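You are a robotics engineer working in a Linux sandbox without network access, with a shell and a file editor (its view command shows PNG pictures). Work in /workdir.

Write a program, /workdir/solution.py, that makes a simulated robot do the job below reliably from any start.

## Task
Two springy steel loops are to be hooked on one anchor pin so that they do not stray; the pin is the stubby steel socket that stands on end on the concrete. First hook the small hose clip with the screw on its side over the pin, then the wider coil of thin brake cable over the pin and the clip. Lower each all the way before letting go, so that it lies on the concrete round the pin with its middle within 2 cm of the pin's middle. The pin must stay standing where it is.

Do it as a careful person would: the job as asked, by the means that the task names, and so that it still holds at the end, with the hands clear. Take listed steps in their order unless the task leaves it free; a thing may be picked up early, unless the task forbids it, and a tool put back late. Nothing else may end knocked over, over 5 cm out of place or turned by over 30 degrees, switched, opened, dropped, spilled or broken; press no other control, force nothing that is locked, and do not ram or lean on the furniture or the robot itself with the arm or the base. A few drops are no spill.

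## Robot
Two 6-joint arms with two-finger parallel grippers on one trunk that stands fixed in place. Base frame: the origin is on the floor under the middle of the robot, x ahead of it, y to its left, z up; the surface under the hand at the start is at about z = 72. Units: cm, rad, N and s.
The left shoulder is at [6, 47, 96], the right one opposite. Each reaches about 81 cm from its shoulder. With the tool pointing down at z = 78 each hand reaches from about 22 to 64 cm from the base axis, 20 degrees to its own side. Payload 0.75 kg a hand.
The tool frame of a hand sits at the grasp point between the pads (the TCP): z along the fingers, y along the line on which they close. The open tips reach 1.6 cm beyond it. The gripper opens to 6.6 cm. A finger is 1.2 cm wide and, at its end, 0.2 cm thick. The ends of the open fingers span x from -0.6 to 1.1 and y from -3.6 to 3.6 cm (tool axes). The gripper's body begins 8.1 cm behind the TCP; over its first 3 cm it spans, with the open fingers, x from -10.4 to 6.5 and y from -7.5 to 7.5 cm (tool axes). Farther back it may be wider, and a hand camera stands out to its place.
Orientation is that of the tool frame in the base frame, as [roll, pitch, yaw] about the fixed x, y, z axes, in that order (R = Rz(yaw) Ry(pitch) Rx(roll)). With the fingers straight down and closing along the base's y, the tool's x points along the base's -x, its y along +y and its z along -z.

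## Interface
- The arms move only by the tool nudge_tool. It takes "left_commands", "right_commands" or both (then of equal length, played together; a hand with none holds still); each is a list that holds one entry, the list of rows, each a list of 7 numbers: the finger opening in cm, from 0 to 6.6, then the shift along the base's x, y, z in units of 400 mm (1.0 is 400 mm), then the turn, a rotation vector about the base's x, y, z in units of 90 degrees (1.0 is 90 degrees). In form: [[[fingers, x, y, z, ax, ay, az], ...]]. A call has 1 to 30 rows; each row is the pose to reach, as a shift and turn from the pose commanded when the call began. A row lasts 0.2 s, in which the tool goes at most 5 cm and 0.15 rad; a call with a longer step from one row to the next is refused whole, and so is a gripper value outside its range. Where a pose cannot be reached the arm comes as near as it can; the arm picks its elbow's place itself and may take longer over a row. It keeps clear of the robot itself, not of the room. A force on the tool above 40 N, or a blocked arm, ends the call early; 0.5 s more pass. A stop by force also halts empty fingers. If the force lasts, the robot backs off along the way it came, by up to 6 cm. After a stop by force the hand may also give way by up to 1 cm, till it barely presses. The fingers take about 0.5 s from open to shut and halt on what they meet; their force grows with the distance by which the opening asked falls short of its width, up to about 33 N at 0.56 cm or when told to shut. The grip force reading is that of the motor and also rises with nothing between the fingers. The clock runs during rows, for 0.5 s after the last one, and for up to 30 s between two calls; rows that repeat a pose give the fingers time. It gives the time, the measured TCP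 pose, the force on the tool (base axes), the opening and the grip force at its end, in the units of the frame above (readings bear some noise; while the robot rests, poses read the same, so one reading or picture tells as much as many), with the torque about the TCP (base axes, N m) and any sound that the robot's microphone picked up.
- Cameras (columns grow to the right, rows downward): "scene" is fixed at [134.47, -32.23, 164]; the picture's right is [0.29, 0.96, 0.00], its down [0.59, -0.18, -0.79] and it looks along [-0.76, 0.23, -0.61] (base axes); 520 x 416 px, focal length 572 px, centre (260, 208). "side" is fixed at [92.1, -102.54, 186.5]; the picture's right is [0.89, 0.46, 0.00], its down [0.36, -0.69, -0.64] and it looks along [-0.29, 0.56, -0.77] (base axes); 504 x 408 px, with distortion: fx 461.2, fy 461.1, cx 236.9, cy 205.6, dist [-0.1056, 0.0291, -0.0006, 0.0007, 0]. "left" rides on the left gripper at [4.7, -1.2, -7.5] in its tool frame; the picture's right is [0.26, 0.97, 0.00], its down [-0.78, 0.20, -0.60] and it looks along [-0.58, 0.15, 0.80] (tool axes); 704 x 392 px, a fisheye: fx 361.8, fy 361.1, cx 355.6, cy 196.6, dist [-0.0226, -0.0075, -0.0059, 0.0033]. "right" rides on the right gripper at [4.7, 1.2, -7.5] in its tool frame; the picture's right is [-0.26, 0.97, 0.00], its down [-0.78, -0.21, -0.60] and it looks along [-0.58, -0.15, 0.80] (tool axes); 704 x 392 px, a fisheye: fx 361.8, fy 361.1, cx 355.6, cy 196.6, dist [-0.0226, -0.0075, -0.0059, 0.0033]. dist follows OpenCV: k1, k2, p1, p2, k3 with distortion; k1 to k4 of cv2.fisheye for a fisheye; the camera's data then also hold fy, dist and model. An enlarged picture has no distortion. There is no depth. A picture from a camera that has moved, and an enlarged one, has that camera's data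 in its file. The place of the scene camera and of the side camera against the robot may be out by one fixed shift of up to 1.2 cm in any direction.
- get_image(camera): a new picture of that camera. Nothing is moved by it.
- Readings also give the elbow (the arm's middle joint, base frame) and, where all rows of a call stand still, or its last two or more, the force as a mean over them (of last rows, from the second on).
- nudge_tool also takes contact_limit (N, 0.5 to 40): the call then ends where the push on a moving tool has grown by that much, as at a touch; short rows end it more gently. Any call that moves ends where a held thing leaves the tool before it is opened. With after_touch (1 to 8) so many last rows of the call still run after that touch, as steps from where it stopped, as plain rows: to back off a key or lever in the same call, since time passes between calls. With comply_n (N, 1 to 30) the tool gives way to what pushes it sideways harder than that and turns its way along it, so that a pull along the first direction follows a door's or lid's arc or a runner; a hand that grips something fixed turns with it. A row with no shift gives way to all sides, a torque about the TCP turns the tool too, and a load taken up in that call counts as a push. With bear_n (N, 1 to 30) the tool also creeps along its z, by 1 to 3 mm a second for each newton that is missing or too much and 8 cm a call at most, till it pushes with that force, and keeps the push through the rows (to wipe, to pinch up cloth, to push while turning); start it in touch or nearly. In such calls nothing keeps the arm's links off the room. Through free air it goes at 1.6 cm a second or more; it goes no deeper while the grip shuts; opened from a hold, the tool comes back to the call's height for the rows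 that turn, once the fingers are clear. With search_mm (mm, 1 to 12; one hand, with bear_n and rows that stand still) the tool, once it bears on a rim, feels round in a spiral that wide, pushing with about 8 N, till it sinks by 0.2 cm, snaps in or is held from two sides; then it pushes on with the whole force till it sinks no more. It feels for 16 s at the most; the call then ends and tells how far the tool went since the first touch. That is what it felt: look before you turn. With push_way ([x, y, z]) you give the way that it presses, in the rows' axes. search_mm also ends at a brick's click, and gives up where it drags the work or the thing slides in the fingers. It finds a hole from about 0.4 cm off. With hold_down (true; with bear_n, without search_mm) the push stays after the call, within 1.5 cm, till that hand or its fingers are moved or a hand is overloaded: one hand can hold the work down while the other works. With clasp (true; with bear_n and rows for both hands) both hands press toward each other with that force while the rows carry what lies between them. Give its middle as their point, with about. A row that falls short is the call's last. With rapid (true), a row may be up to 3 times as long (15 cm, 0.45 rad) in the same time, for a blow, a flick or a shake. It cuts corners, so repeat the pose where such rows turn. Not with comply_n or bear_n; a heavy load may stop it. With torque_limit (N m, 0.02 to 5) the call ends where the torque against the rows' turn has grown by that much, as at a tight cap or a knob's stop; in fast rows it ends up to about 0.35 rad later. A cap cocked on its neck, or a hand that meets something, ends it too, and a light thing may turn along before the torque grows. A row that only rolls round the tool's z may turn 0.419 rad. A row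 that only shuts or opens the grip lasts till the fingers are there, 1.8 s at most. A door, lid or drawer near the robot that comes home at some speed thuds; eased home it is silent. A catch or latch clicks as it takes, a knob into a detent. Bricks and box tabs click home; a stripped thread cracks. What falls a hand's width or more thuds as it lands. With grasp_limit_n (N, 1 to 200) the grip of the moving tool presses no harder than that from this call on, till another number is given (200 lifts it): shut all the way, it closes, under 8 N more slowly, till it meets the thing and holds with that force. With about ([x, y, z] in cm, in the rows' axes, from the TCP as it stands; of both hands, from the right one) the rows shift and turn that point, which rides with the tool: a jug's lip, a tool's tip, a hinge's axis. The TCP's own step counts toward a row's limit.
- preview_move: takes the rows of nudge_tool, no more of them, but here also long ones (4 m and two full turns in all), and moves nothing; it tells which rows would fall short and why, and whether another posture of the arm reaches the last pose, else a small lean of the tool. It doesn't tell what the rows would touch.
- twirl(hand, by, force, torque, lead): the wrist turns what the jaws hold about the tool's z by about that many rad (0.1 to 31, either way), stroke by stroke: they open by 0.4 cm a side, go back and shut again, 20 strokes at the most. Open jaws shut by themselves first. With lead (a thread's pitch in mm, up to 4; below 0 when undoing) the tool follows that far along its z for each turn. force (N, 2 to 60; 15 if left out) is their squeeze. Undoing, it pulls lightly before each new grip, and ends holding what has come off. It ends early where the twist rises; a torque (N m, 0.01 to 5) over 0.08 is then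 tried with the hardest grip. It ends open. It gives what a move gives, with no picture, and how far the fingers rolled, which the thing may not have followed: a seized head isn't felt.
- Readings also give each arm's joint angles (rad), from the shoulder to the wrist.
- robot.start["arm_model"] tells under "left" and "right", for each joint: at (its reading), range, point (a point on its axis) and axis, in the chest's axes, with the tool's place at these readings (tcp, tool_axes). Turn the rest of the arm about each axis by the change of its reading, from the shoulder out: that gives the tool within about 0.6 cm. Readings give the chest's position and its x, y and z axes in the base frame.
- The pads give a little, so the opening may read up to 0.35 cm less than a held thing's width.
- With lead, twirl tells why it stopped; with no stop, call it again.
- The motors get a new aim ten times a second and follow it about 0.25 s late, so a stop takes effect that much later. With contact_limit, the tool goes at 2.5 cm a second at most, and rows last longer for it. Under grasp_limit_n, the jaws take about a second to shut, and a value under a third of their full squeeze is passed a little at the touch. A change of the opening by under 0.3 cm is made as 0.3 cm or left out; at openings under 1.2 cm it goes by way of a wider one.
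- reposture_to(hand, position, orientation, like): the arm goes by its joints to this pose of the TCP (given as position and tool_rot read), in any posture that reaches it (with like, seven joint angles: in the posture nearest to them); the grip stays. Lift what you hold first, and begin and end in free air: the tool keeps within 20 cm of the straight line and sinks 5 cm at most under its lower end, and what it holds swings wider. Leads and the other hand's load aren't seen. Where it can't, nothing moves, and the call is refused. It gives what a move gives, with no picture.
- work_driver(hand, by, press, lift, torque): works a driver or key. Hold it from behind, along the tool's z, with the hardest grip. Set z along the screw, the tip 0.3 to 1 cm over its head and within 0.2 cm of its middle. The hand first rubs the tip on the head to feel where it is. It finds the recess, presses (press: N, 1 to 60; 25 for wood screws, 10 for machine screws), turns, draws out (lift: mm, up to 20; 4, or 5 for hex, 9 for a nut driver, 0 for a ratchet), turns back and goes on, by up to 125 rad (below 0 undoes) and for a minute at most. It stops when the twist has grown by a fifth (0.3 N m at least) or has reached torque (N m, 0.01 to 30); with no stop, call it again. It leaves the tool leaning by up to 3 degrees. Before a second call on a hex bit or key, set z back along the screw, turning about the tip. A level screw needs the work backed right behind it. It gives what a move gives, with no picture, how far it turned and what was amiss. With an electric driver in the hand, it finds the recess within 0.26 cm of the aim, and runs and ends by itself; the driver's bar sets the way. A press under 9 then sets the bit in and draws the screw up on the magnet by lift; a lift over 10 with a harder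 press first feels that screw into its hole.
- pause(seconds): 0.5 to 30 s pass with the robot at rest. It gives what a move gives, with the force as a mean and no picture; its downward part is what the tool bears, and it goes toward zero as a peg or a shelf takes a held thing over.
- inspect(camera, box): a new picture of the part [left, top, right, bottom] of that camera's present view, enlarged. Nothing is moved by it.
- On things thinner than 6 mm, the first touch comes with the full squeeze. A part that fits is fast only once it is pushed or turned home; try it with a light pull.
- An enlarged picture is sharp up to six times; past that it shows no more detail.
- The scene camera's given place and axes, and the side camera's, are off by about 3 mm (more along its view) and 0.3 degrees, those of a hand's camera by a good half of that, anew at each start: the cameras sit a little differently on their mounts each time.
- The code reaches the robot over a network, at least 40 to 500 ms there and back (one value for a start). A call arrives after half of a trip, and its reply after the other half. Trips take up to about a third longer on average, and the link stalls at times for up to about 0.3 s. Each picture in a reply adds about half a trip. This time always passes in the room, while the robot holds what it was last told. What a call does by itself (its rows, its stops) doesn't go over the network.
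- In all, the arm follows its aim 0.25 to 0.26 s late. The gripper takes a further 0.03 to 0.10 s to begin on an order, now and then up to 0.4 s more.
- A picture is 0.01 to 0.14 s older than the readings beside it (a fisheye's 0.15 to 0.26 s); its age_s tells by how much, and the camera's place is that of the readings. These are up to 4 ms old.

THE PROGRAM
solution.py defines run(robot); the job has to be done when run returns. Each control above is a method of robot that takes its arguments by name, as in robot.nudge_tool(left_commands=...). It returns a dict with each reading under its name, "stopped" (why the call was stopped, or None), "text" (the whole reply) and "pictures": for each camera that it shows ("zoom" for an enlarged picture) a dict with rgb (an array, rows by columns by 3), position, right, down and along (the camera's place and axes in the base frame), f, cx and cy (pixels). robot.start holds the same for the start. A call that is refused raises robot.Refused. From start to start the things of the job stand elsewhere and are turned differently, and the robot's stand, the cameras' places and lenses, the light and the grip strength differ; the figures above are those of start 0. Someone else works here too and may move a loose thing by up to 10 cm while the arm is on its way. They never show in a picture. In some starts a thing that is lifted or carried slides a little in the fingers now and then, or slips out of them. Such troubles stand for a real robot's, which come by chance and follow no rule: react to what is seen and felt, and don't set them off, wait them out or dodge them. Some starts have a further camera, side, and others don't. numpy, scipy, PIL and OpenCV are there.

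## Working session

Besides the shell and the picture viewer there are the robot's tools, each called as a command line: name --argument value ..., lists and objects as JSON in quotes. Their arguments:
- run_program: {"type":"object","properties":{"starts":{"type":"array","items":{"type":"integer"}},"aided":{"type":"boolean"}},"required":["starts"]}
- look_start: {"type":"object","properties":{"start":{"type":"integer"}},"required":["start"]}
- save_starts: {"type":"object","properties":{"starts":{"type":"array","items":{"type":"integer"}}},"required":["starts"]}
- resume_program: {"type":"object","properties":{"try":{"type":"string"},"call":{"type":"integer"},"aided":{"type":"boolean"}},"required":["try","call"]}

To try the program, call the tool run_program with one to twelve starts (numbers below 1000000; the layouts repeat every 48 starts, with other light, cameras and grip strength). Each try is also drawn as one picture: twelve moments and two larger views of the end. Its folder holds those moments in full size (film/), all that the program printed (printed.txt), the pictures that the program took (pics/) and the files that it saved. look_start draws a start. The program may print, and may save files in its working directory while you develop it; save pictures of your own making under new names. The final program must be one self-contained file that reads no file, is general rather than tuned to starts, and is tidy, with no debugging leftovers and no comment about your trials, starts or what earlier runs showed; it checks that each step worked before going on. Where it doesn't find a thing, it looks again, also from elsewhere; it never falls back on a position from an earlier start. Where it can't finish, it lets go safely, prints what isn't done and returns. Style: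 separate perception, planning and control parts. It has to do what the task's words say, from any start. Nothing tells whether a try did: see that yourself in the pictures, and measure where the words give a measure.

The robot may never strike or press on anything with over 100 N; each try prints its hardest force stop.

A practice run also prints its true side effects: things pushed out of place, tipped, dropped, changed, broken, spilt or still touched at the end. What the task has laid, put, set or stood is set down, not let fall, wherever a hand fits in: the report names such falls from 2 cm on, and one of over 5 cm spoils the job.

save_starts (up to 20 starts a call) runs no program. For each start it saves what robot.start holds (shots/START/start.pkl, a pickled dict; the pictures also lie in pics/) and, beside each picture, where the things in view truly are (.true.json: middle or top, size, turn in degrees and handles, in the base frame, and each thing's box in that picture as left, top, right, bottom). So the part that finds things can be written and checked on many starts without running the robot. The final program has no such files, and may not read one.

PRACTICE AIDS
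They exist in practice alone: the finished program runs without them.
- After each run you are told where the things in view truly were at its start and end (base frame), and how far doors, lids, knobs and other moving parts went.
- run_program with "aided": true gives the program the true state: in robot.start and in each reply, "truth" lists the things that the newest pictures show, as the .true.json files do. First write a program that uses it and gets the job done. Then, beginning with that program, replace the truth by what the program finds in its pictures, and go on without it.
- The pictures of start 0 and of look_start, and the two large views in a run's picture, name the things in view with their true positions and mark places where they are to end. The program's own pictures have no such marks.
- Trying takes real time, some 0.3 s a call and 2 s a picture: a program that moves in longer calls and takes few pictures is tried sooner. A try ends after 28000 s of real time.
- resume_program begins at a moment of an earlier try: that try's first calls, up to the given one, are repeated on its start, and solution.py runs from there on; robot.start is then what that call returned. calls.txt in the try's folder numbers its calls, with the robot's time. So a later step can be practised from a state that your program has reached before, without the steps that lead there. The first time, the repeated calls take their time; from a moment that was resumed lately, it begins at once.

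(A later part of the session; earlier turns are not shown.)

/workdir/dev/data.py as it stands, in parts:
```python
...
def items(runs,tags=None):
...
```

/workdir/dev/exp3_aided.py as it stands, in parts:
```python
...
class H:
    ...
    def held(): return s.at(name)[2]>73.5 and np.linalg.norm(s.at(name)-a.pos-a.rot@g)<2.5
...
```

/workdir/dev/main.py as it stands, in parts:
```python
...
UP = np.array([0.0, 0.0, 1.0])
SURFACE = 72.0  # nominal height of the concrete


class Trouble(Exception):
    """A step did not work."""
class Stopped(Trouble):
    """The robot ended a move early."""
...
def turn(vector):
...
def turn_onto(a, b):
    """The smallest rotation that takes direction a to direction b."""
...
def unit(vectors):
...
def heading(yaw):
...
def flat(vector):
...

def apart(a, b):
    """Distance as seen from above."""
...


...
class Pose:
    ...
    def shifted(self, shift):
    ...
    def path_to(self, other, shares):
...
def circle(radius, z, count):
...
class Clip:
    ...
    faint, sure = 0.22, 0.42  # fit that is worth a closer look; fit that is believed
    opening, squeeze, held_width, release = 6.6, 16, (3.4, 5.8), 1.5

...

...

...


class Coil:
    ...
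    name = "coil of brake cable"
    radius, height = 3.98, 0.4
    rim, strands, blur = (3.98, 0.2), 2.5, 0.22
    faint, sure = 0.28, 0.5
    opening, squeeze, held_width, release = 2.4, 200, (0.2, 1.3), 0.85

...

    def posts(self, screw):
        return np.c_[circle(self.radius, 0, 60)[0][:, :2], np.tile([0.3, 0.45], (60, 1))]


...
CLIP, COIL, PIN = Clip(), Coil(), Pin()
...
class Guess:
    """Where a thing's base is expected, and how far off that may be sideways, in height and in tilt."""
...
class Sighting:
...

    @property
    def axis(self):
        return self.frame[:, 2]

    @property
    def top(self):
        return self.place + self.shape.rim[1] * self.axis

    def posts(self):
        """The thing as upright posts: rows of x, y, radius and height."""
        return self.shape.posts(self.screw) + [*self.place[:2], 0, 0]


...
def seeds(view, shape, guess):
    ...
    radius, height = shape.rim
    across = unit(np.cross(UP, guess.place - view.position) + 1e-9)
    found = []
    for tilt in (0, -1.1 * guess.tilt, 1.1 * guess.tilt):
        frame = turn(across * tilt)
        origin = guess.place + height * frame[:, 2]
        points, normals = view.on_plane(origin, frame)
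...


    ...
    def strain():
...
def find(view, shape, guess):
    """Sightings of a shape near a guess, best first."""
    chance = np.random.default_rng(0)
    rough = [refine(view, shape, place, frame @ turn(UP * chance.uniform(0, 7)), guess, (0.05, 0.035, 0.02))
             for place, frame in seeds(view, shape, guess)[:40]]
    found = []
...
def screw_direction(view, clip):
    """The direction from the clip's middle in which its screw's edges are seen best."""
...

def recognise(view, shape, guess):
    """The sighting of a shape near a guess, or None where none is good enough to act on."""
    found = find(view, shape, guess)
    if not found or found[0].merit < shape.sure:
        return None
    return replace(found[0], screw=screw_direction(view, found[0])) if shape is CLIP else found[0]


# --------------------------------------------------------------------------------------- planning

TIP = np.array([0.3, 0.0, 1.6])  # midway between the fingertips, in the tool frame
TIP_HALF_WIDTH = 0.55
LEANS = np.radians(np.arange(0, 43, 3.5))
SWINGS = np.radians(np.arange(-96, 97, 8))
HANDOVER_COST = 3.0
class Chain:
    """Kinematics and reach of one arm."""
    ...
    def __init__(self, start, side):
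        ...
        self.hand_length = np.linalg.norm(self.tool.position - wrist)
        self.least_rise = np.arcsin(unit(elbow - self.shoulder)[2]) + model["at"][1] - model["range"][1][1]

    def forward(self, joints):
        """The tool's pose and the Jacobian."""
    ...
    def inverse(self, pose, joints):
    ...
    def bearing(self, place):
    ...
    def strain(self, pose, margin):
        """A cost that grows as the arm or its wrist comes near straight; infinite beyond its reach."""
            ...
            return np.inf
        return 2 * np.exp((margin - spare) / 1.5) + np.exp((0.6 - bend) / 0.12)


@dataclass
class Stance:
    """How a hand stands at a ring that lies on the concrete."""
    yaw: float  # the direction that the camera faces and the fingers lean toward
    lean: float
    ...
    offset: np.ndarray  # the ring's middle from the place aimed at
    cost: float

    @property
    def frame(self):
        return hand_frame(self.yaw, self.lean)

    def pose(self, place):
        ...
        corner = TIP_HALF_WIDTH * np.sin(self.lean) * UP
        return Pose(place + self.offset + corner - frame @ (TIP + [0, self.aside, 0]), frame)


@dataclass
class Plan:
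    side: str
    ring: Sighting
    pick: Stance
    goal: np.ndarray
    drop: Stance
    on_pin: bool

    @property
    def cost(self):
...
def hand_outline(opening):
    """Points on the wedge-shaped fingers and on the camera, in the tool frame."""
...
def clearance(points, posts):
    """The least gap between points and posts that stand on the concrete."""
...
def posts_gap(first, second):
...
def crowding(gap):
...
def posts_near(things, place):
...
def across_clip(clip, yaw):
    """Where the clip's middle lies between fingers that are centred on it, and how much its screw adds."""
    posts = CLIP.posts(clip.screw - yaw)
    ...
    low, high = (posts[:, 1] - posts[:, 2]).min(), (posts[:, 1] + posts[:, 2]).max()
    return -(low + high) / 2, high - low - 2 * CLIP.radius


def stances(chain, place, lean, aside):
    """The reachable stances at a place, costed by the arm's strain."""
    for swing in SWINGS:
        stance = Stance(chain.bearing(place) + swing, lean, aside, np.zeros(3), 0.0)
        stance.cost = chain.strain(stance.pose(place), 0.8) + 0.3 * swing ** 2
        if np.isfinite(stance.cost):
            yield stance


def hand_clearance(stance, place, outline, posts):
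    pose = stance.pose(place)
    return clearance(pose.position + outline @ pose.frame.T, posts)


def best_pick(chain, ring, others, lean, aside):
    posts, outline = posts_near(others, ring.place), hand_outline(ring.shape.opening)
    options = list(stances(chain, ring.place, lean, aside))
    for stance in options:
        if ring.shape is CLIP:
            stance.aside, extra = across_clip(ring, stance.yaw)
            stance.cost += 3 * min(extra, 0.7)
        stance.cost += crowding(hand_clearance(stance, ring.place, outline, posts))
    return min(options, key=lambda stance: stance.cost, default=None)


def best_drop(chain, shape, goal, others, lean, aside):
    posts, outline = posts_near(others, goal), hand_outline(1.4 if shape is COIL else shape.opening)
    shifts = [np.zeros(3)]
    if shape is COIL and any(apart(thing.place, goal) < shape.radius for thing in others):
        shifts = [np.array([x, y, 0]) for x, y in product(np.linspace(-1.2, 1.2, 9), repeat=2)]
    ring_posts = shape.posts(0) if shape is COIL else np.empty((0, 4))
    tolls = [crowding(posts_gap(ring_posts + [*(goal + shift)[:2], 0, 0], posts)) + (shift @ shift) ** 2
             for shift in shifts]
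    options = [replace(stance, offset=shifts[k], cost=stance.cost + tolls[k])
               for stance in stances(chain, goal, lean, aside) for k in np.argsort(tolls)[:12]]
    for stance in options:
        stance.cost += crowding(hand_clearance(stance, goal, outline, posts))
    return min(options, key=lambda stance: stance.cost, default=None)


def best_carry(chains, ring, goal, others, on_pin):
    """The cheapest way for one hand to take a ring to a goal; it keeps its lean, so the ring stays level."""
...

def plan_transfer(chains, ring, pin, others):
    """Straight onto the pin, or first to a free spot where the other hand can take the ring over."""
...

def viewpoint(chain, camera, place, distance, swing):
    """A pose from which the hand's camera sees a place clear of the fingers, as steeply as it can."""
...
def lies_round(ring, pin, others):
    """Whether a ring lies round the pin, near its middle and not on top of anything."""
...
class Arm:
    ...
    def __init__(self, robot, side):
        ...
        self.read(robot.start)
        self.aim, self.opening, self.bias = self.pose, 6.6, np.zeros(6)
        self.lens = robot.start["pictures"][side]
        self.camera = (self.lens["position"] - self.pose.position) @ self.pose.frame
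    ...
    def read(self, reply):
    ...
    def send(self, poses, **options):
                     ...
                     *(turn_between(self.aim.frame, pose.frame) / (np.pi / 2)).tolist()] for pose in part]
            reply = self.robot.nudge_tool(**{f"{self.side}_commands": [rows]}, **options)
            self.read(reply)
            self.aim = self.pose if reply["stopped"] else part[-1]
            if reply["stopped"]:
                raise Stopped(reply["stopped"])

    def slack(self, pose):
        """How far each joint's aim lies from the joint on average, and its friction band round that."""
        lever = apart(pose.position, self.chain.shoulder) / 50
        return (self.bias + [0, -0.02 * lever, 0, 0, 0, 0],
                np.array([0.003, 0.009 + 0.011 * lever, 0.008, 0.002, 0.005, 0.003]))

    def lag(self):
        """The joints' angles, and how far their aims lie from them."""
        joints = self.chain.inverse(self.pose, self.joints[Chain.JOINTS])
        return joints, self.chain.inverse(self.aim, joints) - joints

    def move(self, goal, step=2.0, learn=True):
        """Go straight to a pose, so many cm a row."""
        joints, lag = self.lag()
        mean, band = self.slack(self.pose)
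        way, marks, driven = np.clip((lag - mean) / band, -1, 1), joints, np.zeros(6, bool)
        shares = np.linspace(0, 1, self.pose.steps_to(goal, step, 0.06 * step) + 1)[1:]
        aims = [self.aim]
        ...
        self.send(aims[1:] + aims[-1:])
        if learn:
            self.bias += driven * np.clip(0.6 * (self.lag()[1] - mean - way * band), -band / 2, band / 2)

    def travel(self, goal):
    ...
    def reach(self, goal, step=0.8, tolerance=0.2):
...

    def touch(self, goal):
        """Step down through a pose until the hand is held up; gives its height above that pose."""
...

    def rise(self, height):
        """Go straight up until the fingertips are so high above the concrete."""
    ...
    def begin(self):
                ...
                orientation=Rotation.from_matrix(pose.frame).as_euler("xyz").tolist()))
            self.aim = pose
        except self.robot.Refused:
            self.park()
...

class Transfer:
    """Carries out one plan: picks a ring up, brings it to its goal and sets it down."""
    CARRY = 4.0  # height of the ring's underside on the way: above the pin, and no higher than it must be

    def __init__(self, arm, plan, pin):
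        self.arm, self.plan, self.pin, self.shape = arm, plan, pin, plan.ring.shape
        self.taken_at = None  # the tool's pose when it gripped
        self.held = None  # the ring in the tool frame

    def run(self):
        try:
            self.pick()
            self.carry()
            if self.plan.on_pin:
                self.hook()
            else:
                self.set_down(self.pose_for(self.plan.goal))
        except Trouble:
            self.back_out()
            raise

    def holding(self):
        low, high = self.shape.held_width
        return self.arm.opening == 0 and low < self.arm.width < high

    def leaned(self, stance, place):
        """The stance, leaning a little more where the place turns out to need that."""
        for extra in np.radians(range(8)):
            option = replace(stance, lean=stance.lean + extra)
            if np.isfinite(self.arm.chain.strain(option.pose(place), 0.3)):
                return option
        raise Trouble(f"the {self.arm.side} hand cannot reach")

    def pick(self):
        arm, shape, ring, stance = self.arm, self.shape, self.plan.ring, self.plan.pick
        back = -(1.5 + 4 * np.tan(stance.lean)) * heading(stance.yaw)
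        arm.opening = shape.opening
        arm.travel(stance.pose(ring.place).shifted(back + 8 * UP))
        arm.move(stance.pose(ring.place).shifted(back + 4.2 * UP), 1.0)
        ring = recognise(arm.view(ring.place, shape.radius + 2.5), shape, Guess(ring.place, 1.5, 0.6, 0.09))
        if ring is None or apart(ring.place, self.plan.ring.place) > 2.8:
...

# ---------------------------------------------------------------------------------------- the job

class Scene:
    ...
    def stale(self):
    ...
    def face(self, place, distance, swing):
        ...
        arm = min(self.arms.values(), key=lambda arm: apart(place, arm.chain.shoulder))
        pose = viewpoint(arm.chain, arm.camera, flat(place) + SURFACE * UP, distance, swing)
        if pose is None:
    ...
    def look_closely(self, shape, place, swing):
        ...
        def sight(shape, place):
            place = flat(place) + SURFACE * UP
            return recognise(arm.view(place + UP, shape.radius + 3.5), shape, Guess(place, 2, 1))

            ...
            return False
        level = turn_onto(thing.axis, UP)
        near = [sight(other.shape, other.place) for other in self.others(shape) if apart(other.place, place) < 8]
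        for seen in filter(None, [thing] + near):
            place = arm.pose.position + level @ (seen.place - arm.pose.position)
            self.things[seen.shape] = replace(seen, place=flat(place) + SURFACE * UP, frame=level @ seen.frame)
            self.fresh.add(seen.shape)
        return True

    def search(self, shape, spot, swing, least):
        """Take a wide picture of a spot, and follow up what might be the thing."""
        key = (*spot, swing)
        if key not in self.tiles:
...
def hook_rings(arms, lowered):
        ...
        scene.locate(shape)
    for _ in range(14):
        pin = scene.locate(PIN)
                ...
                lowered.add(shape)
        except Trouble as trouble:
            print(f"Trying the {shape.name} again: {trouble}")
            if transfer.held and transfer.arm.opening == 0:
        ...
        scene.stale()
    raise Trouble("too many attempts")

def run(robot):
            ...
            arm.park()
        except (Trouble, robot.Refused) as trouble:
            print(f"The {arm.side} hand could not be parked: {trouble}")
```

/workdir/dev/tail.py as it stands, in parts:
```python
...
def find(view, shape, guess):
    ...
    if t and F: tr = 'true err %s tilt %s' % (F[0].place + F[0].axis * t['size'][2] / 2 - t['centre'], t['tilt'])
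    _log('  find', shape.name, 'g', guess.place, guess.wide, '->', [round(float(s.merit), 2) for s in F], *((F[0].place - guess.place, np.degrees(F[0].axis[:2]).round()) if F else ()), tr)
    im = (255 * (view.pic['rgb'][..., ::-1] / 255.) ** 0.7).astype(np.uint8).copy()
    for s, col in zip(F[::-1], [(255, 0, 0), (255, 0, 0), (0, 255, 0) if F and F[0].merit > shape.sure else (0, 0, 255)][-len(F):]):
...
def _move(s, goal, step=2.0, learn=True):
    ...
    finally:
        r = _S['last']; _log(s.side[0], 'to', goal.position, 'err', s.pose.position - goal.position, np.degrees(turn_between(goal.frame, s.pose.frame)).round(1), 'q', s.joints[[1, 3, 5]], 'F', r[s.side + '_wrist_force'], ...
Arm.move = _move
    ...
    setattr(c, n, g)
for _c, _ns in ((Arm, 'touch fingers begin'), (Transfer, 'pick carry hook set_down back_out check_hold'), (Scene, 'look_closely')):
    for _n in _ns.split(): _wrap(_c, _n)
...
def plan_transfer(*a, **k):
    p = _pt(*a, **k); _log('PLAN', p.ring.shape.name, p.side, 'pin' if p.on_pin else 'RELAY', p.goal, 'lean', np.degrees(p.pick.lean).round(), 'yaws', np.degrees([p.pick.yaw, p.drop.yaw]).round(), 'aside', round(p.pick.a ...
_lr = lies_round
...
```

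```bash
cd /workdir/dev; cp main.py main_v1.py; cat > ed1.py <<'E'
s=open('main.py').read()
def rep(a,b,n=1):
    global s
    assert s.count(a)==n,(a,s.count(a)); s=s.replace(a,b)
def between(a,b,new):
    global s
    i=s.index(a); j=s.index(b,i); s=s[:i]+new+s[j:]

rep('''SURFACE = 72.0  # nominal height of the concrete
''','''SURFACE = 72.0  # nominal height of the concrete
ASKEW = 0.18  # a ring that seems to slope more than this is propped up on something
''')
rep('''def apart(a, b):''','''def on_concrete(place):
    return flat(place) + SURFACE * UP


def apart(a, b):''')
rep("opening, squeeze, held_width, release = 6.6, 16, (3.4, 5.8), 1.5","openings, squeeze, held_width, release = (6.6, 5.7), 16, (3.4, 5.8), 1.5")
rep("opening, squeeze, held_width, release = 2.4, 200, (0.2, 1.3), 0.85","openings, squeeze, held_width, release = (2.4, 1.6), 200, (0.2, 1.3), 0.85")
rep('''    radius, height = 3.98, 0.4
''','''    radius, wall, height = 3.98, 0.6, 0.4
''')
rep("np.tile([0.3, 0.45], (60, 1))","np.tile([self.wall / 2, 0.45], (60, 1))")
rep('''    def posts(self):
        """The thing as upright''','''    @property
    def slope(self):
        return np.hypot(*self.axis[:2])

    @property
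    def lift(self):
        """How far the middle of a ring that is propped up lies above its lowest point."""
        return self.shape.radius * self.slope if self.slope > ASKEW else 0.0

    def posts(self):
        """The thing as upright''')
rep('''    across = unit(np.cross(UP, guess.place - view.position) + 1e-9)
    found = []
    for tilt in (0, -1.1 * guess.tilt, 1.1 * guess.tilt):
        frame = turn(across * tilt)
''','''    across = np.arctan2(*(guess.place - view.position)[1::-1]) + np.pi / 2
    fans = ((guess.tilt, 6), (1.8 * guess.tilt, 10)) if guess.tilt > ASKEW else ((1.1 * guess.tilt, 2),)
    found = []
    for tilt in [0 * UP] + [size * heading(across + k * 2 * np.pi / ways) for size, ways in fans for k in range(ways)]:
        frame = turn(tilt)
''')
rep('''    """Sightings of a shape near a guess, best first."""
''','''    """Sightings of a shape near a guess, best first."""
    if len(view.points) < 10:
        return []
''')
between('def recognise(','# --------------------------------------------------------------------------------------- planning','''def recognise(view, shape, guess):
    """The sighting of a shape near a guess, or None where none is good enough to act on."""
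    def best(guess):
        return next((seen for seen in find(view, shape, guess) if seen.merit > shape.sure), None)

    seen = best(guess)
    if shape is not PIN:
        propped = best(replace(guess, wide=max(guess.wide, 1.0), high=1.5, tilt=0.4))
        if seen is None or (propped and propped.lift and propped.merit > seen.merit + 0.02):
            seen = propped
    return replace(seen, screw=screw_direction(view, seen)) if seen and shape is CLIP else seen


''')
rep('''        self.least_rise = np.arcsin''','''        self.shunned = []  # poses at which a step has failed
        self.least_rise = np.arcsin''')
rep('''        return 2 * np.exp((margin - spare) / 1.5) + np.exp((0.6 - bend) / 0.12)
''','''        return 2 * np.exp((margin - spare) / 1.5) + np.exp((0.6 - bend) / 0.12)

    def dislike(self, pose):
        """A cost for coming back to where a step has failed, with the fingers turned the same way."""
        return sum(6 * np.exp(-(apart(pose.position, bad.position) / 4) ** 2
                              - 8 * (1 - pose.frame[:, 1] @ bad.frame[:, 1])) for bad in self.shunned)
''')
rep('''    cost: float

    @property
    def frame(self):''','''    cost: float
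    opening: float = 6.6

    @property
    def frame(self):''')
rep('''        return Pose(place + self.offset + corner - frame @ (TIP + [0, self.aside, 0]), frame)
''','''        return Pose(place + self.offset + corner - frame @ (TIP + [0, self.aside, 0]), frame)

    def pinch(self, ring):
        """The point of a ring that comes between the fingers."""
        axis = ring.axis if ring.lift else UP
        return ring.place - self.aside * unit(np.cross(np.cross(axis, self.frame[:, 1]), axis))

    def round(self, ring):
        """The tool's pose with the fingers on both sides of that point and their tips on the concrete."""
        pinch, along = self.pinch(ring), self.frame[:, 2]
        floor = min(ring.place[2] - ring.lift, SURFACE + 1)
        return replace(self, aside=0.0).pose(pinch + along * (floor - pinch[2]) / along[2])
''')
rep('''    """Where the clip's middle lies between fingers that are centred on it, and how much its screw adds."""''','''    """Where the clip's middle lies between fingers that are centred on it, and its width with the screw."""''')
rep("return -(low + high) / 2, high - low - 2 * CLIP.radius","return -(low + high) / 2, high - low")
between('def stances(','def best_carry(','''def stances(chain, place, lean, aside):
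    """The reachable stances at a place, costed by the arm's strain."""
    for swing in SWINGS:
        stance = Stance(chain.bearing(place) + swing, lean, aside, np.zeros(3), 0.0)
        pose = stance.pose(place)
        stance.cost = chain.strain(pose, 0.8) + chain.dislike(pose) + 0.3 * swing ** 2
        if np.isfinite(stance.cost):
            yield stance


def hand_crowding(pose, outline, posts):
    return crowding(clearance(pose.position + outline @ pose.frame.T, posts))


def best_pick(chain, ring, others, lean, aside):
    posts, options = posts_near(others, ring.place), []
    outlines = {opening: hand_outline(opening) for opening in ring.shape.openings}
    for stance in stances(chain, on_concrete(ring.place), lean, aside):
        if ring.shape is CLIP:
            stance.aside, width = across_clip(ring, stance.yaw)
            stance.cost += 3 * min(width - 2 * CLIP.radius, 0.7)
        else:
            width = COIL.wall
        stance.cost += 3 * (stance.pinch(ring)[2] - SURFACE)
        for opening, outline in outlines.items():
            toll = crowding((opening - width) / 2) + hand_crowding(stance.round(ring), outline, posts)
            options.append(replace(stance, opening=opening, cost=stance.cost + toll))
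    return min(options, key=lambda stance: stance.cost, default=None)


def best_drop(chain, shape, goal, others, lean, aside):
    """The coil may go a little off the goal, to leave room for the clip's screw and for the inner finger."""
    posts, outline = posts_near(others, goal), hand_outline(1.4 if shape is COIL else 6.6)
    shifts, tolls = [np.zeros(3)], [0.0]
    if shape is COIL and any(apart(thing.place, goal) < shape.radius for thing in others):
        shifts = [np.array([x, y, 0]) for x, y in product(np.linspace(-1.2, 1.2, 9), repeat=2) if np.hypot(x, y) < 1.15]
        tolls = [crowding(posts_gap(COIL.posts(0) + [*(goal + shift)[:2], 0, 0], posts)) + (shift @ shift) ** 2
                 for shift in shifts]
    options = [replace(stance, offset=shifts[k], cost=stance.cost + tolls[k])
               for stance in stances(chain, goal, lean, aside) for k in np.argsort(tolls)[:12]]
    for stance in options:
        stance.cost += hand_crowding(stance.pose(goal), outline, posts)
    return min(options, key=lambda stance: stance.cost, default=None)


''')
between('def plan_transfer(','def viewpoint(','''def free_spot(chains, ring, others):
    """A place with room for a ring that both hands reach well."""
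    posts = np.vstack([thing.posts() for thing in others])

    def awkwardness(spot):
        room = clearance(spot[None], posts) - ring.shape.radius
        return max(apart(spot, chain.shoulder) for chain in chains.values()) + 3 * max(0, 5.5 - room)

    return min((np.array([x, y, SURFACE]) for x, y in product(range(36, 50), range(-12, 13))), key=awkwardness)


def plan_transfer(chains, ring, pin, others):
    """Straight onto the pin, or first to a free spot: to lay the ring flat, or for the other hand to take it."""
    direct = best_carry(chains, ring, pin.place, others, True)
    if direct and direct.cost < 2 * HANDOVER_COST and not ring.lift:
        return direct
    spot = free_spot(chains, ring, others)
    first = best_carry(chains, ring, spot, others, False)
    second = best_carry(chains, replace(ring, place=spot, frame=np.eye(3)), pin.place, others, True)
    if first and second and (ring.lift or not direct or first.cost + second.cost + HANDOVER_COST < direct.cost):
        return first
    if not direct:
        raise Trouble(f"no hand can take the {ring.shape.name} to the pin")
    return direct


def peeks(chain, camera, held, over, top):
    """Poses near the one over the pin, best first, from which the held ring hides little of the pin's top."""
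    eye = (camera - held.place) @ held.frame
    posts = held.shape.posts(held.screw)
    heights = np.linspace(0, 1.2, 16)

    def cost(pose):
        gaps = []
        for point in top + circle(1.0, 0, 10)[0]:
            ray = ((point - pose.position) @ pose.frame - held.place) @ held.frame - eye
            gaps.append(clearance(eye + np.outer((heights - eye[2]) / ray[2], ray) + SURFACE * UP, posts))
        hidden = np.exp(-np.maximum(gaps, 0.1) / 0.3).mean()
        return hidden + 0.03 * apart(pose.position, over.position) + 0.02 * chain.strain(pose, 0.0)

    side = over.frame[:, 1]
    options = [over.shifted(ahead * np.cross(side, UP) + across * side)
               for ahead, across in product(np.arange(-4, 2.6, 0.5), (-1.2, -0.6, 0, 0.6, 1.2))]
    chosen = []
    for toll, pose in sorted(((cost(pose), pose) for pose in options), key=lambda pair: pair[0]):
        if np.isfinite(toll) and all(apart(pose.position, other.position) > 1.1 for other in chosen):
            chosen.append(pose)
    return chosen[:6]


''')
# control
rep('''        self.aim, self.opening, self.bias = self.pose, 6.6, np.zeros(6)
''','''        self.opening, self.bias = 6.6, np.zeros(6)
        self.aim, self.adrift = self.ease(), True  # adrift: the aim is only reckoned from the joints
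''')
between('            reply = self.robot.nudge_tool(','    def slack(','''            try:
                reply = self.robot.nudge_tool(**{f"{self.side}_commands": [rows]}, **options)
            except self.robot.Refused as refusal:
                raise Trouble(f"a move was refused: {refusal}") from refusal
            self.read(reply)
            self.aim = part[-1]
            if reply["stopped"]:
                self.aim, self.adrift = self.ease(), True
                raise Stopped(reply["stopped"])

''')
rep('''    def lag(self):
        """The joints' angles, and how far their aims lie from them."""
        joints = self.chain.inverse(self.pose, self.joints[Chain.JOINTS])
        return joints, self.chain.inverse(self.aim, joints) - joints
''','''    def angles(self):
        return self.chain.inverse(self.pose, self.joints[Chain.JOINTS])

    def lag(self):
        """How far the joints' aims lie from the joints."""
        return self.chain.inverse(self.aim, self.angles()) - self.angles()

    def ease(self):
        """The aim at which the hand stays where it is and presses on nothing."""
        return self.chain.forward(self.angles() + self.slack(self.pose)[0])[0]
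''')
rep('''        joints, lag = self.lag()
        mean, band = self.slack(self.pose)
        way, marks, driven = np.clip((lag - mean) / band, -1, 1), joints, np.zeros(6, bool)
''','''        joints, (mean, band) = self.angles(), self.slack(self.pose)
        way, marks, driven = np.clip((self.lag() - mean) / band, -1, 1), joints, np.zeros(6, bool)
''')
rep('''        if learn:
            self.bias += driven * np.clip(0.6 * (self.lag()[1] - mean - way * band), -band / 2, band / 2)
''','''        if learn and self.adrift:
            self.aim, self.adrift = self.chain.forward(self.angles() + mean + way * band)[0], not driven.all()
        elif learn:
            self.bias += driven * np.clip(0.6 * (self.lag() - mean - way * band), -band / 2, band / 2)
''')
between('    def touch(','    def rise(','''    def touch(self, goal, heights):
        """Step down through heights above a pose until the hand is held up; gives the height at which it is."""
        reached = [np.inf, self.pose.position[2] - goal.position[2]]
        for height in (*heights, *np.arange(0.25, -2.1, -0.25)):
            self.move(goal.shifted(height * UP), 0.5, learn=False)
            reached.append(self.pose.position[2] - goal.position[2])
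            if reached[-1] - height > 0.5 and reached[-3] - reached[-1] < 0.2:
                self.send([self.ease()])
                return reached[-1]
        raise Trouble("the hand does not meet the concrete")

''')
rep("            self.aim = pose\n        except","            self.aim, self.adrift = pose, False\n        except")
between('class Transfer:','# ---------------------------------------------------------------------------------------- the job','''class Transfer:
    """Carries out one plan: picks a ring up, brings it to its goal and sets it down."""
    CARRY = 4.0  # height of the ring's underside on the way: above the pin, and no higher than it must be

    def __init__(self, arm, plan):
        self.arm, self.plan, self.shape = arm, plan, plan.ring.shape
        self.place = plan.ring.place  # where the ring was last known to be
        self.taken_at = None  # the tool's pose when it gripped
        self.held = None  # the ring in the tool frame

    def run(self):
        plan = self.plan
        stage = plan.pick.round(plan.ring)
        try:
            self.pick()
            stage = plan.drop.pose(plan.goal)
            self.carry()
            self.set_down(self.line_up() if plan.on_pin else self.pose_for(plan.goal))
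        except Trouble:
            if self.held is None or self.holding():
                self.arm.chain.shunned.append(stage)
            self.back_out()
            raise

    def holding(self):
        low, high = self.shape.held_width
        return self.arm.opening == 0 and low < self.arm.width < high

    def held_place(self):
        return self.arm.pose.position + self.arm.pose.frame @ self.held.place

    def leaned(self, stance, place):
        """The stance, leaning a little more where the place turns out to need that."""
        for extra in np.radians(range(8)):
            option = replace(stance, lean=stance.lean + extra)
            if np.isfinite(self.arm.chain.strain(option.pose(place), 0.3)):
                return option
        raise Trouble(f"the {self.arm.side} hand cannot reach")

    def see_ring(self, wide, high):
        view = self.arm.view(self.place, self.shape.radius + 0.8 + wide)
        ring = recognise(view, self.shape, Guess(self.place, wide, high, 0.09))
        if ring is None or apart(ring.place, self.place) > 1 + 1.2 * wide:
            raise Trouble(f"the {self.shape.name} is not where it was")
        self.place = ring.place
        return ring

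    def pick(self):
        arm, shape, ring, stance = self.arm, self.shape, self.plan.ring, self.plan.pick
        back = -(1.5 + 4 * np.tan(stance.lean)) * heading(stance.yaw)
        arm.opening = stance.opening
        arm.travel(stance.round(ring).shifted(back + 8 * UP))
        arm.move(stance.round(ring).shifted(back + 4.2 * UP), 1.0)
        ring = self.see_ring(1.5, 0.6)
        stance = self.leaned(stance, ring.place - ring.lift * UP)
        if shape is CLIP:
            stance = replace(stance, aside=across_clip(ring, stance.yaw)[0])
        arm.reach(stance.round(ring).shifted(3.6 * UP), tolerance=0.3)
        arm.reach(stance.round(ring).shifted((1.9 + ring.lift) * UP), tolerance=0.3)
        ring = self.see_ring(0.5, 0.4)
        grip = stance.round(ring)
        arm.reach(grip.shifted((1.5 + ring.lift) * UP))
        if arm.touch(grip, (1.0, 0.5)) > 0.85:
            raise Trouble(f"a finger came down on something beside the {shape.name}")

        self.taken_at = Pose(arm.pose.position, grip.frame)
        arm.fingers(0, grasp_limit_n=shape.squeeze)
        if not self.holding():
            raise Trouble(f"the fingers missed the {shape.name}")
        self.held = Sighting(shape, (ring.place - grip.position) @ grip.frame, grip.frame.T @ ring.frame)
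        self.plan.drop = replace(self.plan.drop, lean=stance.lean)
        self.plan.goal = flat(self.plan.goal) + (self.taken_at.position - stance.pose(0 * UP).position)[2] * UP
        arm.move(self.taken_at.shifted((self.CARRY - 1) * UP), 0.7)
        self.check_hold()

    def check_hold(self):
        """Feel and see that the ring is still in the fingers, and note how it sits there."""
        pose, shape, place = self.arm.pose, self.shape, self.held_place()
        if not self.holding():
            raise Trouble(f"the {shape.name} has slipped out")
        ring = recognise(self.arm.view(place, shape.radius + 1.5), shape, Guess(place, 0.7, 0.5, 0.12))
        if ring is None:
            raise Trouble(f"the {shape.name} is not seen in the fingers")
        self.held = replace(ring, place=(ring.place - pose.position) @ pose.frame,
                            frame=pose.frame.T @ turn_onto(UP, ring.axis))
        if self.plan.on_pin and ring.slope > 1.6 * ASKEW and not self.plan.ring.lift:
            raise Trouble(f"the {shape.name} sits askew in the fingers")

    def pose_for(self, place, up=UP):
        """The tool's pose at which the ring rests at a place, on concrete whose normal seems to be up."""
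        frame = self.leaned(self.plan.drop, place).frame
        level = turn_onto(up, UP) @ frame
        underside = self.held.place + circle(self.shape.radius, 0, 24)[0] @ self.held.frame.T
        lowest = min((underside @ level.T)[:, 2].min(), (level @ TIP)[2])
        middle = level @ (self.held.place + self.held.axis * self.shape.height / 2)
        return Pose(place + self.plan.drop.offset - flat(middle) - lowest * UP, frame)

    def carry(self):
        """Bring the ring near its goal, but not yet over the pin."""
        arm, plan = self.arm, self.plan
        over = self.pose_for(plan.goal).shifted(self.CARRY * UP)
        way = apart(plan.ring.place, plan.goal)
        share = min(1.0, (self.shape.radius + 4) / max(way, 0.1)) if plan.on_pin else 0.0
        lifted = Pose(flat(arm.pose.position) + over.position[2] * UP, self.taken_at.frame)
        arm.move(lifted, 0.7)
        arm.reach(over.path_to(lifted, [share])[0], 1.5, 0.4)

    def see_pin(self, place, wide):
        return recognise(self.arm.view(place + 1.7 * UP, 2.4 + wide), PIN, Guess(place, wide, 0.5))

    def line_up(self):
        """See the pin and the ring with the same camera and centre the ring; gives the pose to lower it to."""
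        arm, goal = self.arm, self.plan.goal
        over = self.pose_for(goal).shifted(self.CARRY * UP)
        for pose in peeks(arm.chain, arm.camera, self.held, over, goal + PIN.height * UP):
            arm.reach(pose, 0.8, 0.4)
            pin = self.see_pin(goal, 1.4)
            if pin:
                break
        else:
            raise Trouble("the pin is not where it was")
        arm.reach(self.pose_for(pin.place, pin.axis).shifted(3.8 * UP), 0.6, 0.3)
        pin = self.see_pin(pin.place, 0.7) or pin
        self.check_hold()
        rest = self.pose_for(pin.place, pin.axis)
        arm.reach(rest.shifted(3.4 * UP), 0.5)
        return rest

    def set_down(self, rest, limit=0.8):
        """Lower the ring until the concrete bears it, in short steps while it passes the pin's top."""
        if self.arm.touch(rest, (3.0, 2.7, 2.4, 2.1, 1.4, 0.8, 0.5)) > limit:
            raise Trouble(f"the {self.shape.name} is held up on its way down")
        if not self.holding():
            raise Trouble(f"the {self.shape.name} has slipped out")
        self.let_go()

    def let_go(self):
        if self.held:
            self.place = self.held_place()
        self.arm.fingers(max(1.4, self.arm.width + self.shape.release))
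        self.arm.rise(7)

    def back_out(self):
        """Put a ring that is still held back where it was taken, and lift the hand clear."""
        try:
            if self.held and self.holding():
                self.arm.rise(self.CARRY)
                self.arm.reach(self.taken_at.shifted(self.CARRY * UP), 1.0, 0.4)
                self.set_down(self.taken_at, limit=np.inf)
        finally:
            if self.arm.opening == 0:
                self.let_go()
            self.arm.rise(7)


''')
rep("viewpoint(arm.chain, arm.camera, flat(place) + SURFACE * UP, distance, swing)","viewpoint(arm.chain, arm.camera, on_concrete(place), distance, swing)")
rep('''            place = flat(place) + SURFACE * UP
            return recognise''','''            place = on_concrete(place)
            return recognise''')
between('        level = turn_onto(thing.axis, UP)','        return True\n','''        near = [sight(other.shape, other.place) for other in self.others(shape) if apart(other.place, place) < 8]
        group = [seen for seen in [thing] + near if seen]
        level = turn_onto(next((seen.axis for seen in group if not seen.lift), UP), UP)
        for seen in group:
            seen.place = arm.pose.position + level @ (seen.place - arm.pose.position)
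            seen.frame = level @ seen.frame
            seen.place = on_concrete(seen.place) + seen.lift * UP
            self.things[seen.shape] = seen
            self.fresh.add(seen.shape)
''')
between('    for _ in range(14):','    raise Trouble("too many','''    for _ in range(18):
        scene.locate(PIN)
        for shape in (CLIP, COIL):
            ring = scene.locate(shape)
            beneath = [scene.things[CLIP]] if shape is COIL else []
            if shape not in lowered or not lies_round(ring, scene.things[PIN], beneath):
                break
        else:
            return
        lowered.discard(shape)
        plan = plan_transfer(chains, ring, scene.things[PIN], scene.others(shape))
        transfer = Transfer(scene.take(plan.side), plan)
        try:
            transfer.run()
            if plan.on_pin:
                lowered.add(shape)
        except Trouble as trouble:
            print(f"Trying the {shape.name} again: {trouble}")
        ring.place = on_concrete(transfer.place)
        scene.stale()
''')
rep("except (Trouble, robot.Refused) as trouble:\n            print(f\"The {arm.side}","except Trouble as trouble:\n            print(f\"The {arm.side}")
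open('main.py','w').write(s)
E
python ed1.py && python -c "import main"; cat plansim.py
```

```text
from common import *
import main as M, time, sys
np.set_printoptions(precision=1,suppress=True,linewidth=200)
def boxdist(t,P):
    c=np.array(t['centre']); d=(P-c)@M.turn(M.UP*np.radians(t['yaw'])); h=np.array(t['size'])/2
    if t['name']=='open tin': return np.maximum(np.hypot(d[:,0],d[:,1])-4.2,P[:,2]-79.5).min()
    return np.maximum(np.linalg.norm(np.maximum(np.abs(d[:,:2])-h[:2],0),axis=1),P[:,2]-t['foot_top_z'][1]).min()
T0=truth(0); seen={}
for s in range(48):
    st=load(s); T=truth(s); ch={h:M.Chain(st,h) for h in ('left','right')}
    if s==0: print(ch['left'].span,ch['left'].hand_length,ch['left'].least_rise*10)
    def S(shape,n): c=np.array(T[n]['centre']); c[2]=72; return M.Sighting(shape,c,np.eye(3),1,np.radians(T[n]['yaw']-90))
    try: clip,coil,pin=S(M.CLIP,'hose clip'),S(M.COIL,'coiled brake cable'),S(M.PIN,'socket')
    except KeyError as e: print(s,'missing',e); continue
    line='%2d D%.0f'%(s,min(M.apart(pin.place,c.shoulder) for c in ch.values())); t=time.time()
    for ring,others in ((clip,[coil,pin]),(coil,[clip,pin])):
        for k in range(3):
            p=M.plan_transfer(ch,ring,pin,others); gaps=[]
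            for stc,pl,op in ((p.pick,ring.place,ring.shape.opening),(p.drop,p.goal,1.4 if ring is coil else 6)):
                po=stc.pose(pl); P=po.position+np.vstack([M.hand_outline(op),[[x,y,-8.4] for x in(-2.5,2.5) for y in (-7.6,0,7.6)]])@po.frame.T
                gaps.append(min(boxdist(t_,P) for n,t_ in T.items() if 'size' in t_ and 'centre' in t_ and n not in('hose clip','coiled brake cable','socket')))
            hc=M.hand_clearance(p.drop,p.goal,M.hand_outline(1.4),M.posts_near(others,p.goal))
            sw=[np.degrees(a.yaw-ch[p.side].bearing(b)) for a,b in((p.pick,ring.place),(p.drop,p.goal))]
            line+=' | %s%s L%2.0f sw%3.0f%4.0f c%.1f cl%.1f'%(p.side[0],'' if p.on_pin else ' RELAY%s'%p.goal[:2].astype(int),np.degrees(p.pick.lean),*sw,p.cost,min(gaps))
            if ring is clip and abs(p.pick.aside)>0.1: line+=' SCREW'
            ring.place=p.goal+p.drop.offset; ring.screw+=p.drop.yaw-p.pick.yaw
            if p.on_pin: break
        if ring is coil: line+=' off%.1f hand%.1f ring%.1f'%(np.linalg.norm(p.drop.offset),hc,M.posts_gap(coil.posts(),clip.posts()))
    print(line,'%.0fs'%(time.time()-t))
```

```bash
cd /workdir/dev; python - <<'E'
s=open('main.py').read()
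s=s.replace('def round(self, ring)','def gripping(self, ring)').replace('.round(ring)','.gripping(ring)').replace('.round(plan.ring)','.gripping(plan.ring)')
a='''        arm.reach(over.path_to(lifted, [share])[0], 1.5, 0.4)
'''
assert a in s; s=s.replace(a,a+"        self.check_hold()\n")
open('main.py','w').write(s)
t=open('tail.py').read()
t=t.replace("pick carry hook set_down","pick carry line_up set_down").replace("'off', p.drop.offset,","'open', p.pick.opening, 'lift', round(p.ring.lift, 1), 'off', p.drop.offset,")
t=t.replace("np.degrees(F[0].axis[:2]).round()) if F else ()), tr)","np.degrees(F[0].axis[:2]).round()) if F else ()), tr, 'P' if guess.tilt > .3 else '')")
t=t.replace("    im = (255","    if guess.tilt > .3 and not (F and F[0].lift): return F\n    im = (255")
t=t.replace("'w', s.width)","'w', s.width, 'ADRIFT' if s.adrift else '')")
open('tail.py','w').write(t)
p=open('plansim.py').read()
p=p.replace("ring.shape.opening)","p.pick.opening)").replace("hc=M.hand_clearance(p.drop,p.goal,M.hand_outline(1.4),M.posts_near(others,p.goal))","po=p.drop.pose(p.goal); hc=M.clearance(po.position+M.hand_outline(1.4)@po.frame.T,M.posts_near(others,p.goal))")
p=p.replace("c%.1f cl%.1f'%(","o%.1f c%.1f cl%.1f'%(").replace("*sw,p.cost","*sw,p.pick.opening,p.cost")
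open('plansim.py','w').write(p)
E
cat > drop.py <<'E'

# ======== development: drop each ring once near the pin ========
_lu = Transfer.line_up; _D = {}
def _drop(s):
    rest = _lu(s); n = _D.get(s.shape.name, 0); _D[s.shape.name] = n + 1
    if n >= DROPS: return rest
    rng = np.random.default_rng(int(abs(rest.position[0] * 1000)) + n)
    r = rng.uniform(1.3, 3.0) if s.shape is CLIP else rng.uniform(0.8, 4.8)
    off = r * heading(rng.uniform(0, 6.28)); _log('PRINT dropping at', off)
    s.arm.reach(rest.shifted(off + 4 * UP), 0.8, 0.5); s.let_go()
    s.arm.opening = 1.0
    raise Trouble('test drop')
Transfer.line_up = _drop
DROPS = 2
E
cat > mk.sh <<'E'
#!/bin/bash
cd /workdir; cat dev/main.py dev/tail.py $1 > solution.py; python -c "import ast;ast.parse(open('solution.py').read())"
E
time python plansim.py
```

```text
60.58649272472716 19.980923402085306 1.5309479880564392
 0 D59 | l L 7 sw-56   0 o6.6 c1.9 cl4.8 | r RELAY[36  0] L 0 sw 16 -24 o2.4 c1.4 cl8.4 | l L 7 sw -8 -32 o2.4 c3.9 cl7.6 off0.7 hand1.0 ring0.7 14s
 1 D60 | l L10 sw 48   0 o6.6 c1.8 cl7.1 | r L21 sw-24 -48 o2.4 c5.7 cl7.7 off0.7 hand1.0 ring0.7 4s
 2 D58 | l L 7 sw  0   0 o6.6 c1.4 cl4.3 | r L 0 sw-32  56 o2.4 c4.4 cl16.1 off0.7 hand0.9 ring0.8 4s
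 3 D67 | l L28 sw-56   0 o6.6 c4.5 cl4.6 | l L28 sw 32   8 o2.4 c7.6 cl4.1 off0.6 hand0.8 ring0.8 7s
 4 D61 | l L14 sw-40   0 o6.6 c1.9 cl8.4 | r RELAY[36  0] L 0 sw  8 -24 o2.4 c1.3 cl7.9 | l L10 sw -8   8 o2.4 c4.1 cl7.5 off0.6 hand0.8 ring0.9 8s
 5 D49 | l L21 sw 48   0 o6.6 c2.8 cl5.6 | r L 0 sw 16  32 o2.4 c3.8 cl2.3 off0.7 hand0.8 ring0.9 3s
 6 D64 | l L21 sw-72   0 o6.6 c3.2 cl3.4 | r RELAY[36  0] L 0 sw  8 -24 o2.4 c1.2 cl6.0 | l L21 sw-40   0 o2.4 c5.4 cl1.8 off0.6 hand0.8 ring0.9 7s
 7 D47 | l L 0 sw-40   0 o6.6 c2.9 cl17.1 | r L24 sw-72  24 o2.4 c6.0 cl3.4 off0.7 hand0.8 ring0.9 2s
 8 D52 | l L 7 sw  0   0 o6.6 c1.3 cl8.2 | r L 4 sw  8 -72 o2.4 c3.8 cl1.5 off0.7 hand0.9 ring0.9 3s
 9 D59 | l L10 sw 72   0 o6.6 c3.3 cl9.6 | r L28 sw-72  40 o2.4 c6.6 cl4.6 off0.6 hand0.7 ring0.9 5s
10 D60 | l L 7 sw 32   0 o6.6 c2.3 cl7.7 | r L28 sw-80  40 o2.4 c6.8 cl4.4 off0.6 hand0.7 ring0.9 6s
11 D51 | r L21 sw-16 -64 o6.6 c3.3 cl16.7 | r L 4 sw 40 -72 o2.4 c4.2 cl8.7 off0.7 hand0.9 ring0.9 3s
12 D62 | l L18 sw-64   0 o6.6 c2.3 cl0.5 | r L35 sw-64  32 o2.4 c8.0 cl9.9 off0.7 hand0.9 ring0.9 5s
13 D55 | l L 4 sw 80   0 o6.6 c2.3 cl19.3 | r L 0 sw -8  40 o2.4 c3.6 cl15.3 off0.7 hand0.9 ring0.9 5s
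14 D63 | l L18 sw-80   0 o6.6 c2.9 cl8.6 | l L21 sw 24   0 o2.4 c6.0 cl6.6 off0.6 hand0.9 ring0.9 6s
15 D52 | l L 0 sw-16   0 o6.6 c1.4 cl12.9 | r L18 sw-88  24 o2.4 c5.6 cl13.7 off0.7 hand0.8 ring0.9 2s
16 D64 | r L24 sw -8  24 o6.6 c7.0 cl6.6 SCREW | r L21 sw 40 -40 o2.4 c6.1 cl5.3 off0.6 hand0.6 ring0.9 6s
17 D64 | l RELAY[36  0] L 0 sw  0   0 o6.6 c1.6 cl16.8 | r L21 sw 56   0 o6.6 c2.7 cl4.6 | r L21 sw 64   0 o2.4 c5.2 cl3.0 off0.6 hand0.8 ring0.9 4s
18 D53 | l L10 sw  0   0 o6.6 c1.4 cl8.4 | r L 4 sw 56 -80 o2.4 c4.5 cl9.0 off0.7 hand0.9 ring0.9 3s
19 D59 | l L21 sw-32  24 o6.6 c3.1 cl8.3 | r L 0 sw-16  80 o2.4 c4.4 cl9.3 off0.6 hand0.9 ring0.8 2s
20 D68 | l L32 sw 64   8 o6.6 c5.5 cl8.3 | l L28 sw-48 -16 o2.4 c7.4 cl10.3 off0.6 hand0.8 ring0.8 5s
21 D63 | l L38 sw  0 -40 o6.6 c5.2 cl5.2 | l L21 sw-32 -24 o2.4 c5.0 cl9.2 off0.7 hand1.0 ring0.9 2s
22 D69 | l L32 sw 56   0 o6.6 c5.8 cl8.9 | l L32 sw 48  16 o2.4 c8.5 cl7.8 off0.6 hand0.7 ring0.8 4s
23 D54 | l L18 sw-80   0 o6.6 c2.6 cl14.0 | r L 0 sw-32  48 o2.4 c4.2 cl13.5 off0.7 hand0.9 ring0.8 3s
24 D53 | l L14 sw 48 -56 o6.6 c2.5 cl6.5 | r L18 sw 32  48 o2.4 c5.0 cl8.0 off0.7 hand0.9 ring0.7 2s
25 D47 | l L 0 sw-56   0 o6.6 c1.2 cl6.7 | r L28 sw-48  32 o2.4 c7.0 cl8.0 off0.6 hand0.7 ring0.9 6s
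26 D67 | l L38 sw  0 -32 o6.6 c5.7 cl6.2 | r L32 sw-56  32 o2.4 c7.8 cl5.9 off0.7 hand0.9 ring0.7 4s
27 D47 | l L 0 sw -8   0 o6.6 c1.2 cl13.8 | l L21 sw-24  48 o2.4 c5.9 cl9.7 off0.7 hand1.0 ring0.8 3s
28 D50 | l L 0 sw  0   0 o6.6 c1.6 cl10.2 | r RELAY[36  0] L 0 sw-32  24 o2.4 c1.7 cl14.5 | l L 4 sw 16 -24 o2.4 c3.4 cl7.8 off0.7 hand0.9 ring0.9 10s
29 D64 | l L21 sw 56   0 o6.6 c2.9 cl6.7 | l L21 sw 40   0 o2.4 c5.4 cl4.9 off0.6 hand0.8 ring0.8 3s
30 D46 | l L 0 sw  0   0 o6.6 c1.1 cl7.9 | r L21 sw-32  48 o2.4 c5.9 cl9.8 off0.6 hand0.7 ring0.8 4s
31 D65 | r L24 sw-48   8 o6.6 c3.9 cl8.4 | r L21 sw 72 -16 o2.4 c5.6 cl2.5 off0.7 hand0.9 ring0.8 2s
32 D67 | l L35 sw-48  -8 o6.6 c6.9 cl2.7 | r L28 sw-72  40 o2.4 c6.8 cl6.9 off0.7 hand0.9 ring0.8 5s
33 D50 | l L 0 sw-56   0 o6.6 c1.2 cl2.2 | r L 4 sw-56  40 o2.4 c4.8 cl9.4 off0.7 hand0.9 ring0.8 3s
34 D63 | l RELAY[36  0] L 4 sw  0   0 o6.6 c1.1 cl18.3 | r L21 sw 56   0 o6.6 c2.7 cl7.7 | r L18 sw-72  24 o2.4 c5.2 cl8.2 off0.7 hand0.9 ring0.8 4s
35 D61 | l L14 sw-24   0 o6.6 c1.9 cl17.0 | r RELAY[36  0] L 0 sw-32  24 o2.4 c1.7 cl18.9 | l L10 sw  8 -32 o2.4 c4.4 cl15.9 off0.7 hand1.0 ring0.7 7s
36 D65 | l L24 sw-80   8 o6.6 c3.7 cl6.3 | r RELAY[36  0] L 0 sw -8  24 o2.4 c1.2 cl24.3 | l L21 sw-40  16 o2.4 c5.0 cl5.5 off0.7 hand1.0 ring0.9 6s
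37 D67 | l L42 sw-48 -16 o6.6 c11.1 cl4.2 | r L28 sw-64  24 o2.4 c6.2 cl8.5 off0.7 hand1.0 ring0.9 5s
38 D56 | l L21 sw 80   0 o6.6 c3.1 cl16.0 | r L 0 sw-24  72 o2.4 c4.2 cl10.5 off0.6 hand0.8 ring0.9 3s
39 D65 | l L28 sw-64   0 o6.6 c4.5 cl6.0 | r L21 sw 64 -40 o2.4 c5.5 cl7.7 off0.7 hand1.0 ring0.8 3s
40 D51 | l L24 sw 32 -64 o6.6 c3.4 cl5.2 | r L18 sw-48  32 o2.4 c5.0 cl18.7 off0.7 hand0.8 ring0.9 3s
41 D48 | l L 0 sw  0   0 o6.6 c1.4 cl17.2 | l L 4 sw  8 -16 o2.4 c3.4 cl13.1 off0.7 hand0.9 ring0.9 5s
42 D64 | l L21 sw 24   0 o5.7 c5.5 cl6.9 | r L38 sw 56 -32 o2.4 c8.9 cl2.6 off0.7 hand0.9 ring0.9 4s
43 D55 | l L24 sw  0  56 o6.6 c3.5 cl6.3 | r L14 sw 64 -24 o2.4 c4.8 cl4.2 off0.7 hand0.8 ring0.8 2s
44 D54 | l L 0 sw  0   0 o6.6 c1.1 cl19.5 | r L 0 sw-24  64 o2.4 c4.3 cl7.6 off0.6 hand0.8 ring0.9 3s
45 D70 | l L42 sw-40   8 o6.6 c12.8 cl5.1 | r L35 sw 64 -24 o2.4 c8.1 cl6.2 off0.7 hand0.9 ring0.9 6s
46 D49 | l L 0 sw  0   0 o6.6 c1.0 cl13.0 | r L14 sw-40  40 o2.4 c4.2 cl12.8 off0.7 hand0.9 ring0.8 4s
47 D65 | l RELAY[36  0] L 4 sw  0   0 o6.6 c1.0 cl5.3 | r L24 sw 56   0 o6.6 c3.5 cl4.4 | r L24 sw-80   0 o2.4 c6.1 cl7.4 off0.6 hand0.9 ring0.8 7s
real	3m39.308s
user	3m38.927s
sys	0m0.196s
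```

```bash
cd /workdir; dev/mk.sh; cat > dev/br.sh <<'E'
#!/bin/bash
# brief: br.sh RUNNO [pattern]
for d in /workdir/runs/$1_start*; do echo "== $(basename $d)"; grep -E "${2:-PLAN|CHECK|PRINT|STOPPED|TEXT|  touch|END}" $d/notes.txt | cut -c1-150 | sed 's/coil of brake cable/coil/g; s/; the commanded pose.*//; s/np.float64//'; done
E
chmod +x dev/br.sh
```

```text
(no output)
```

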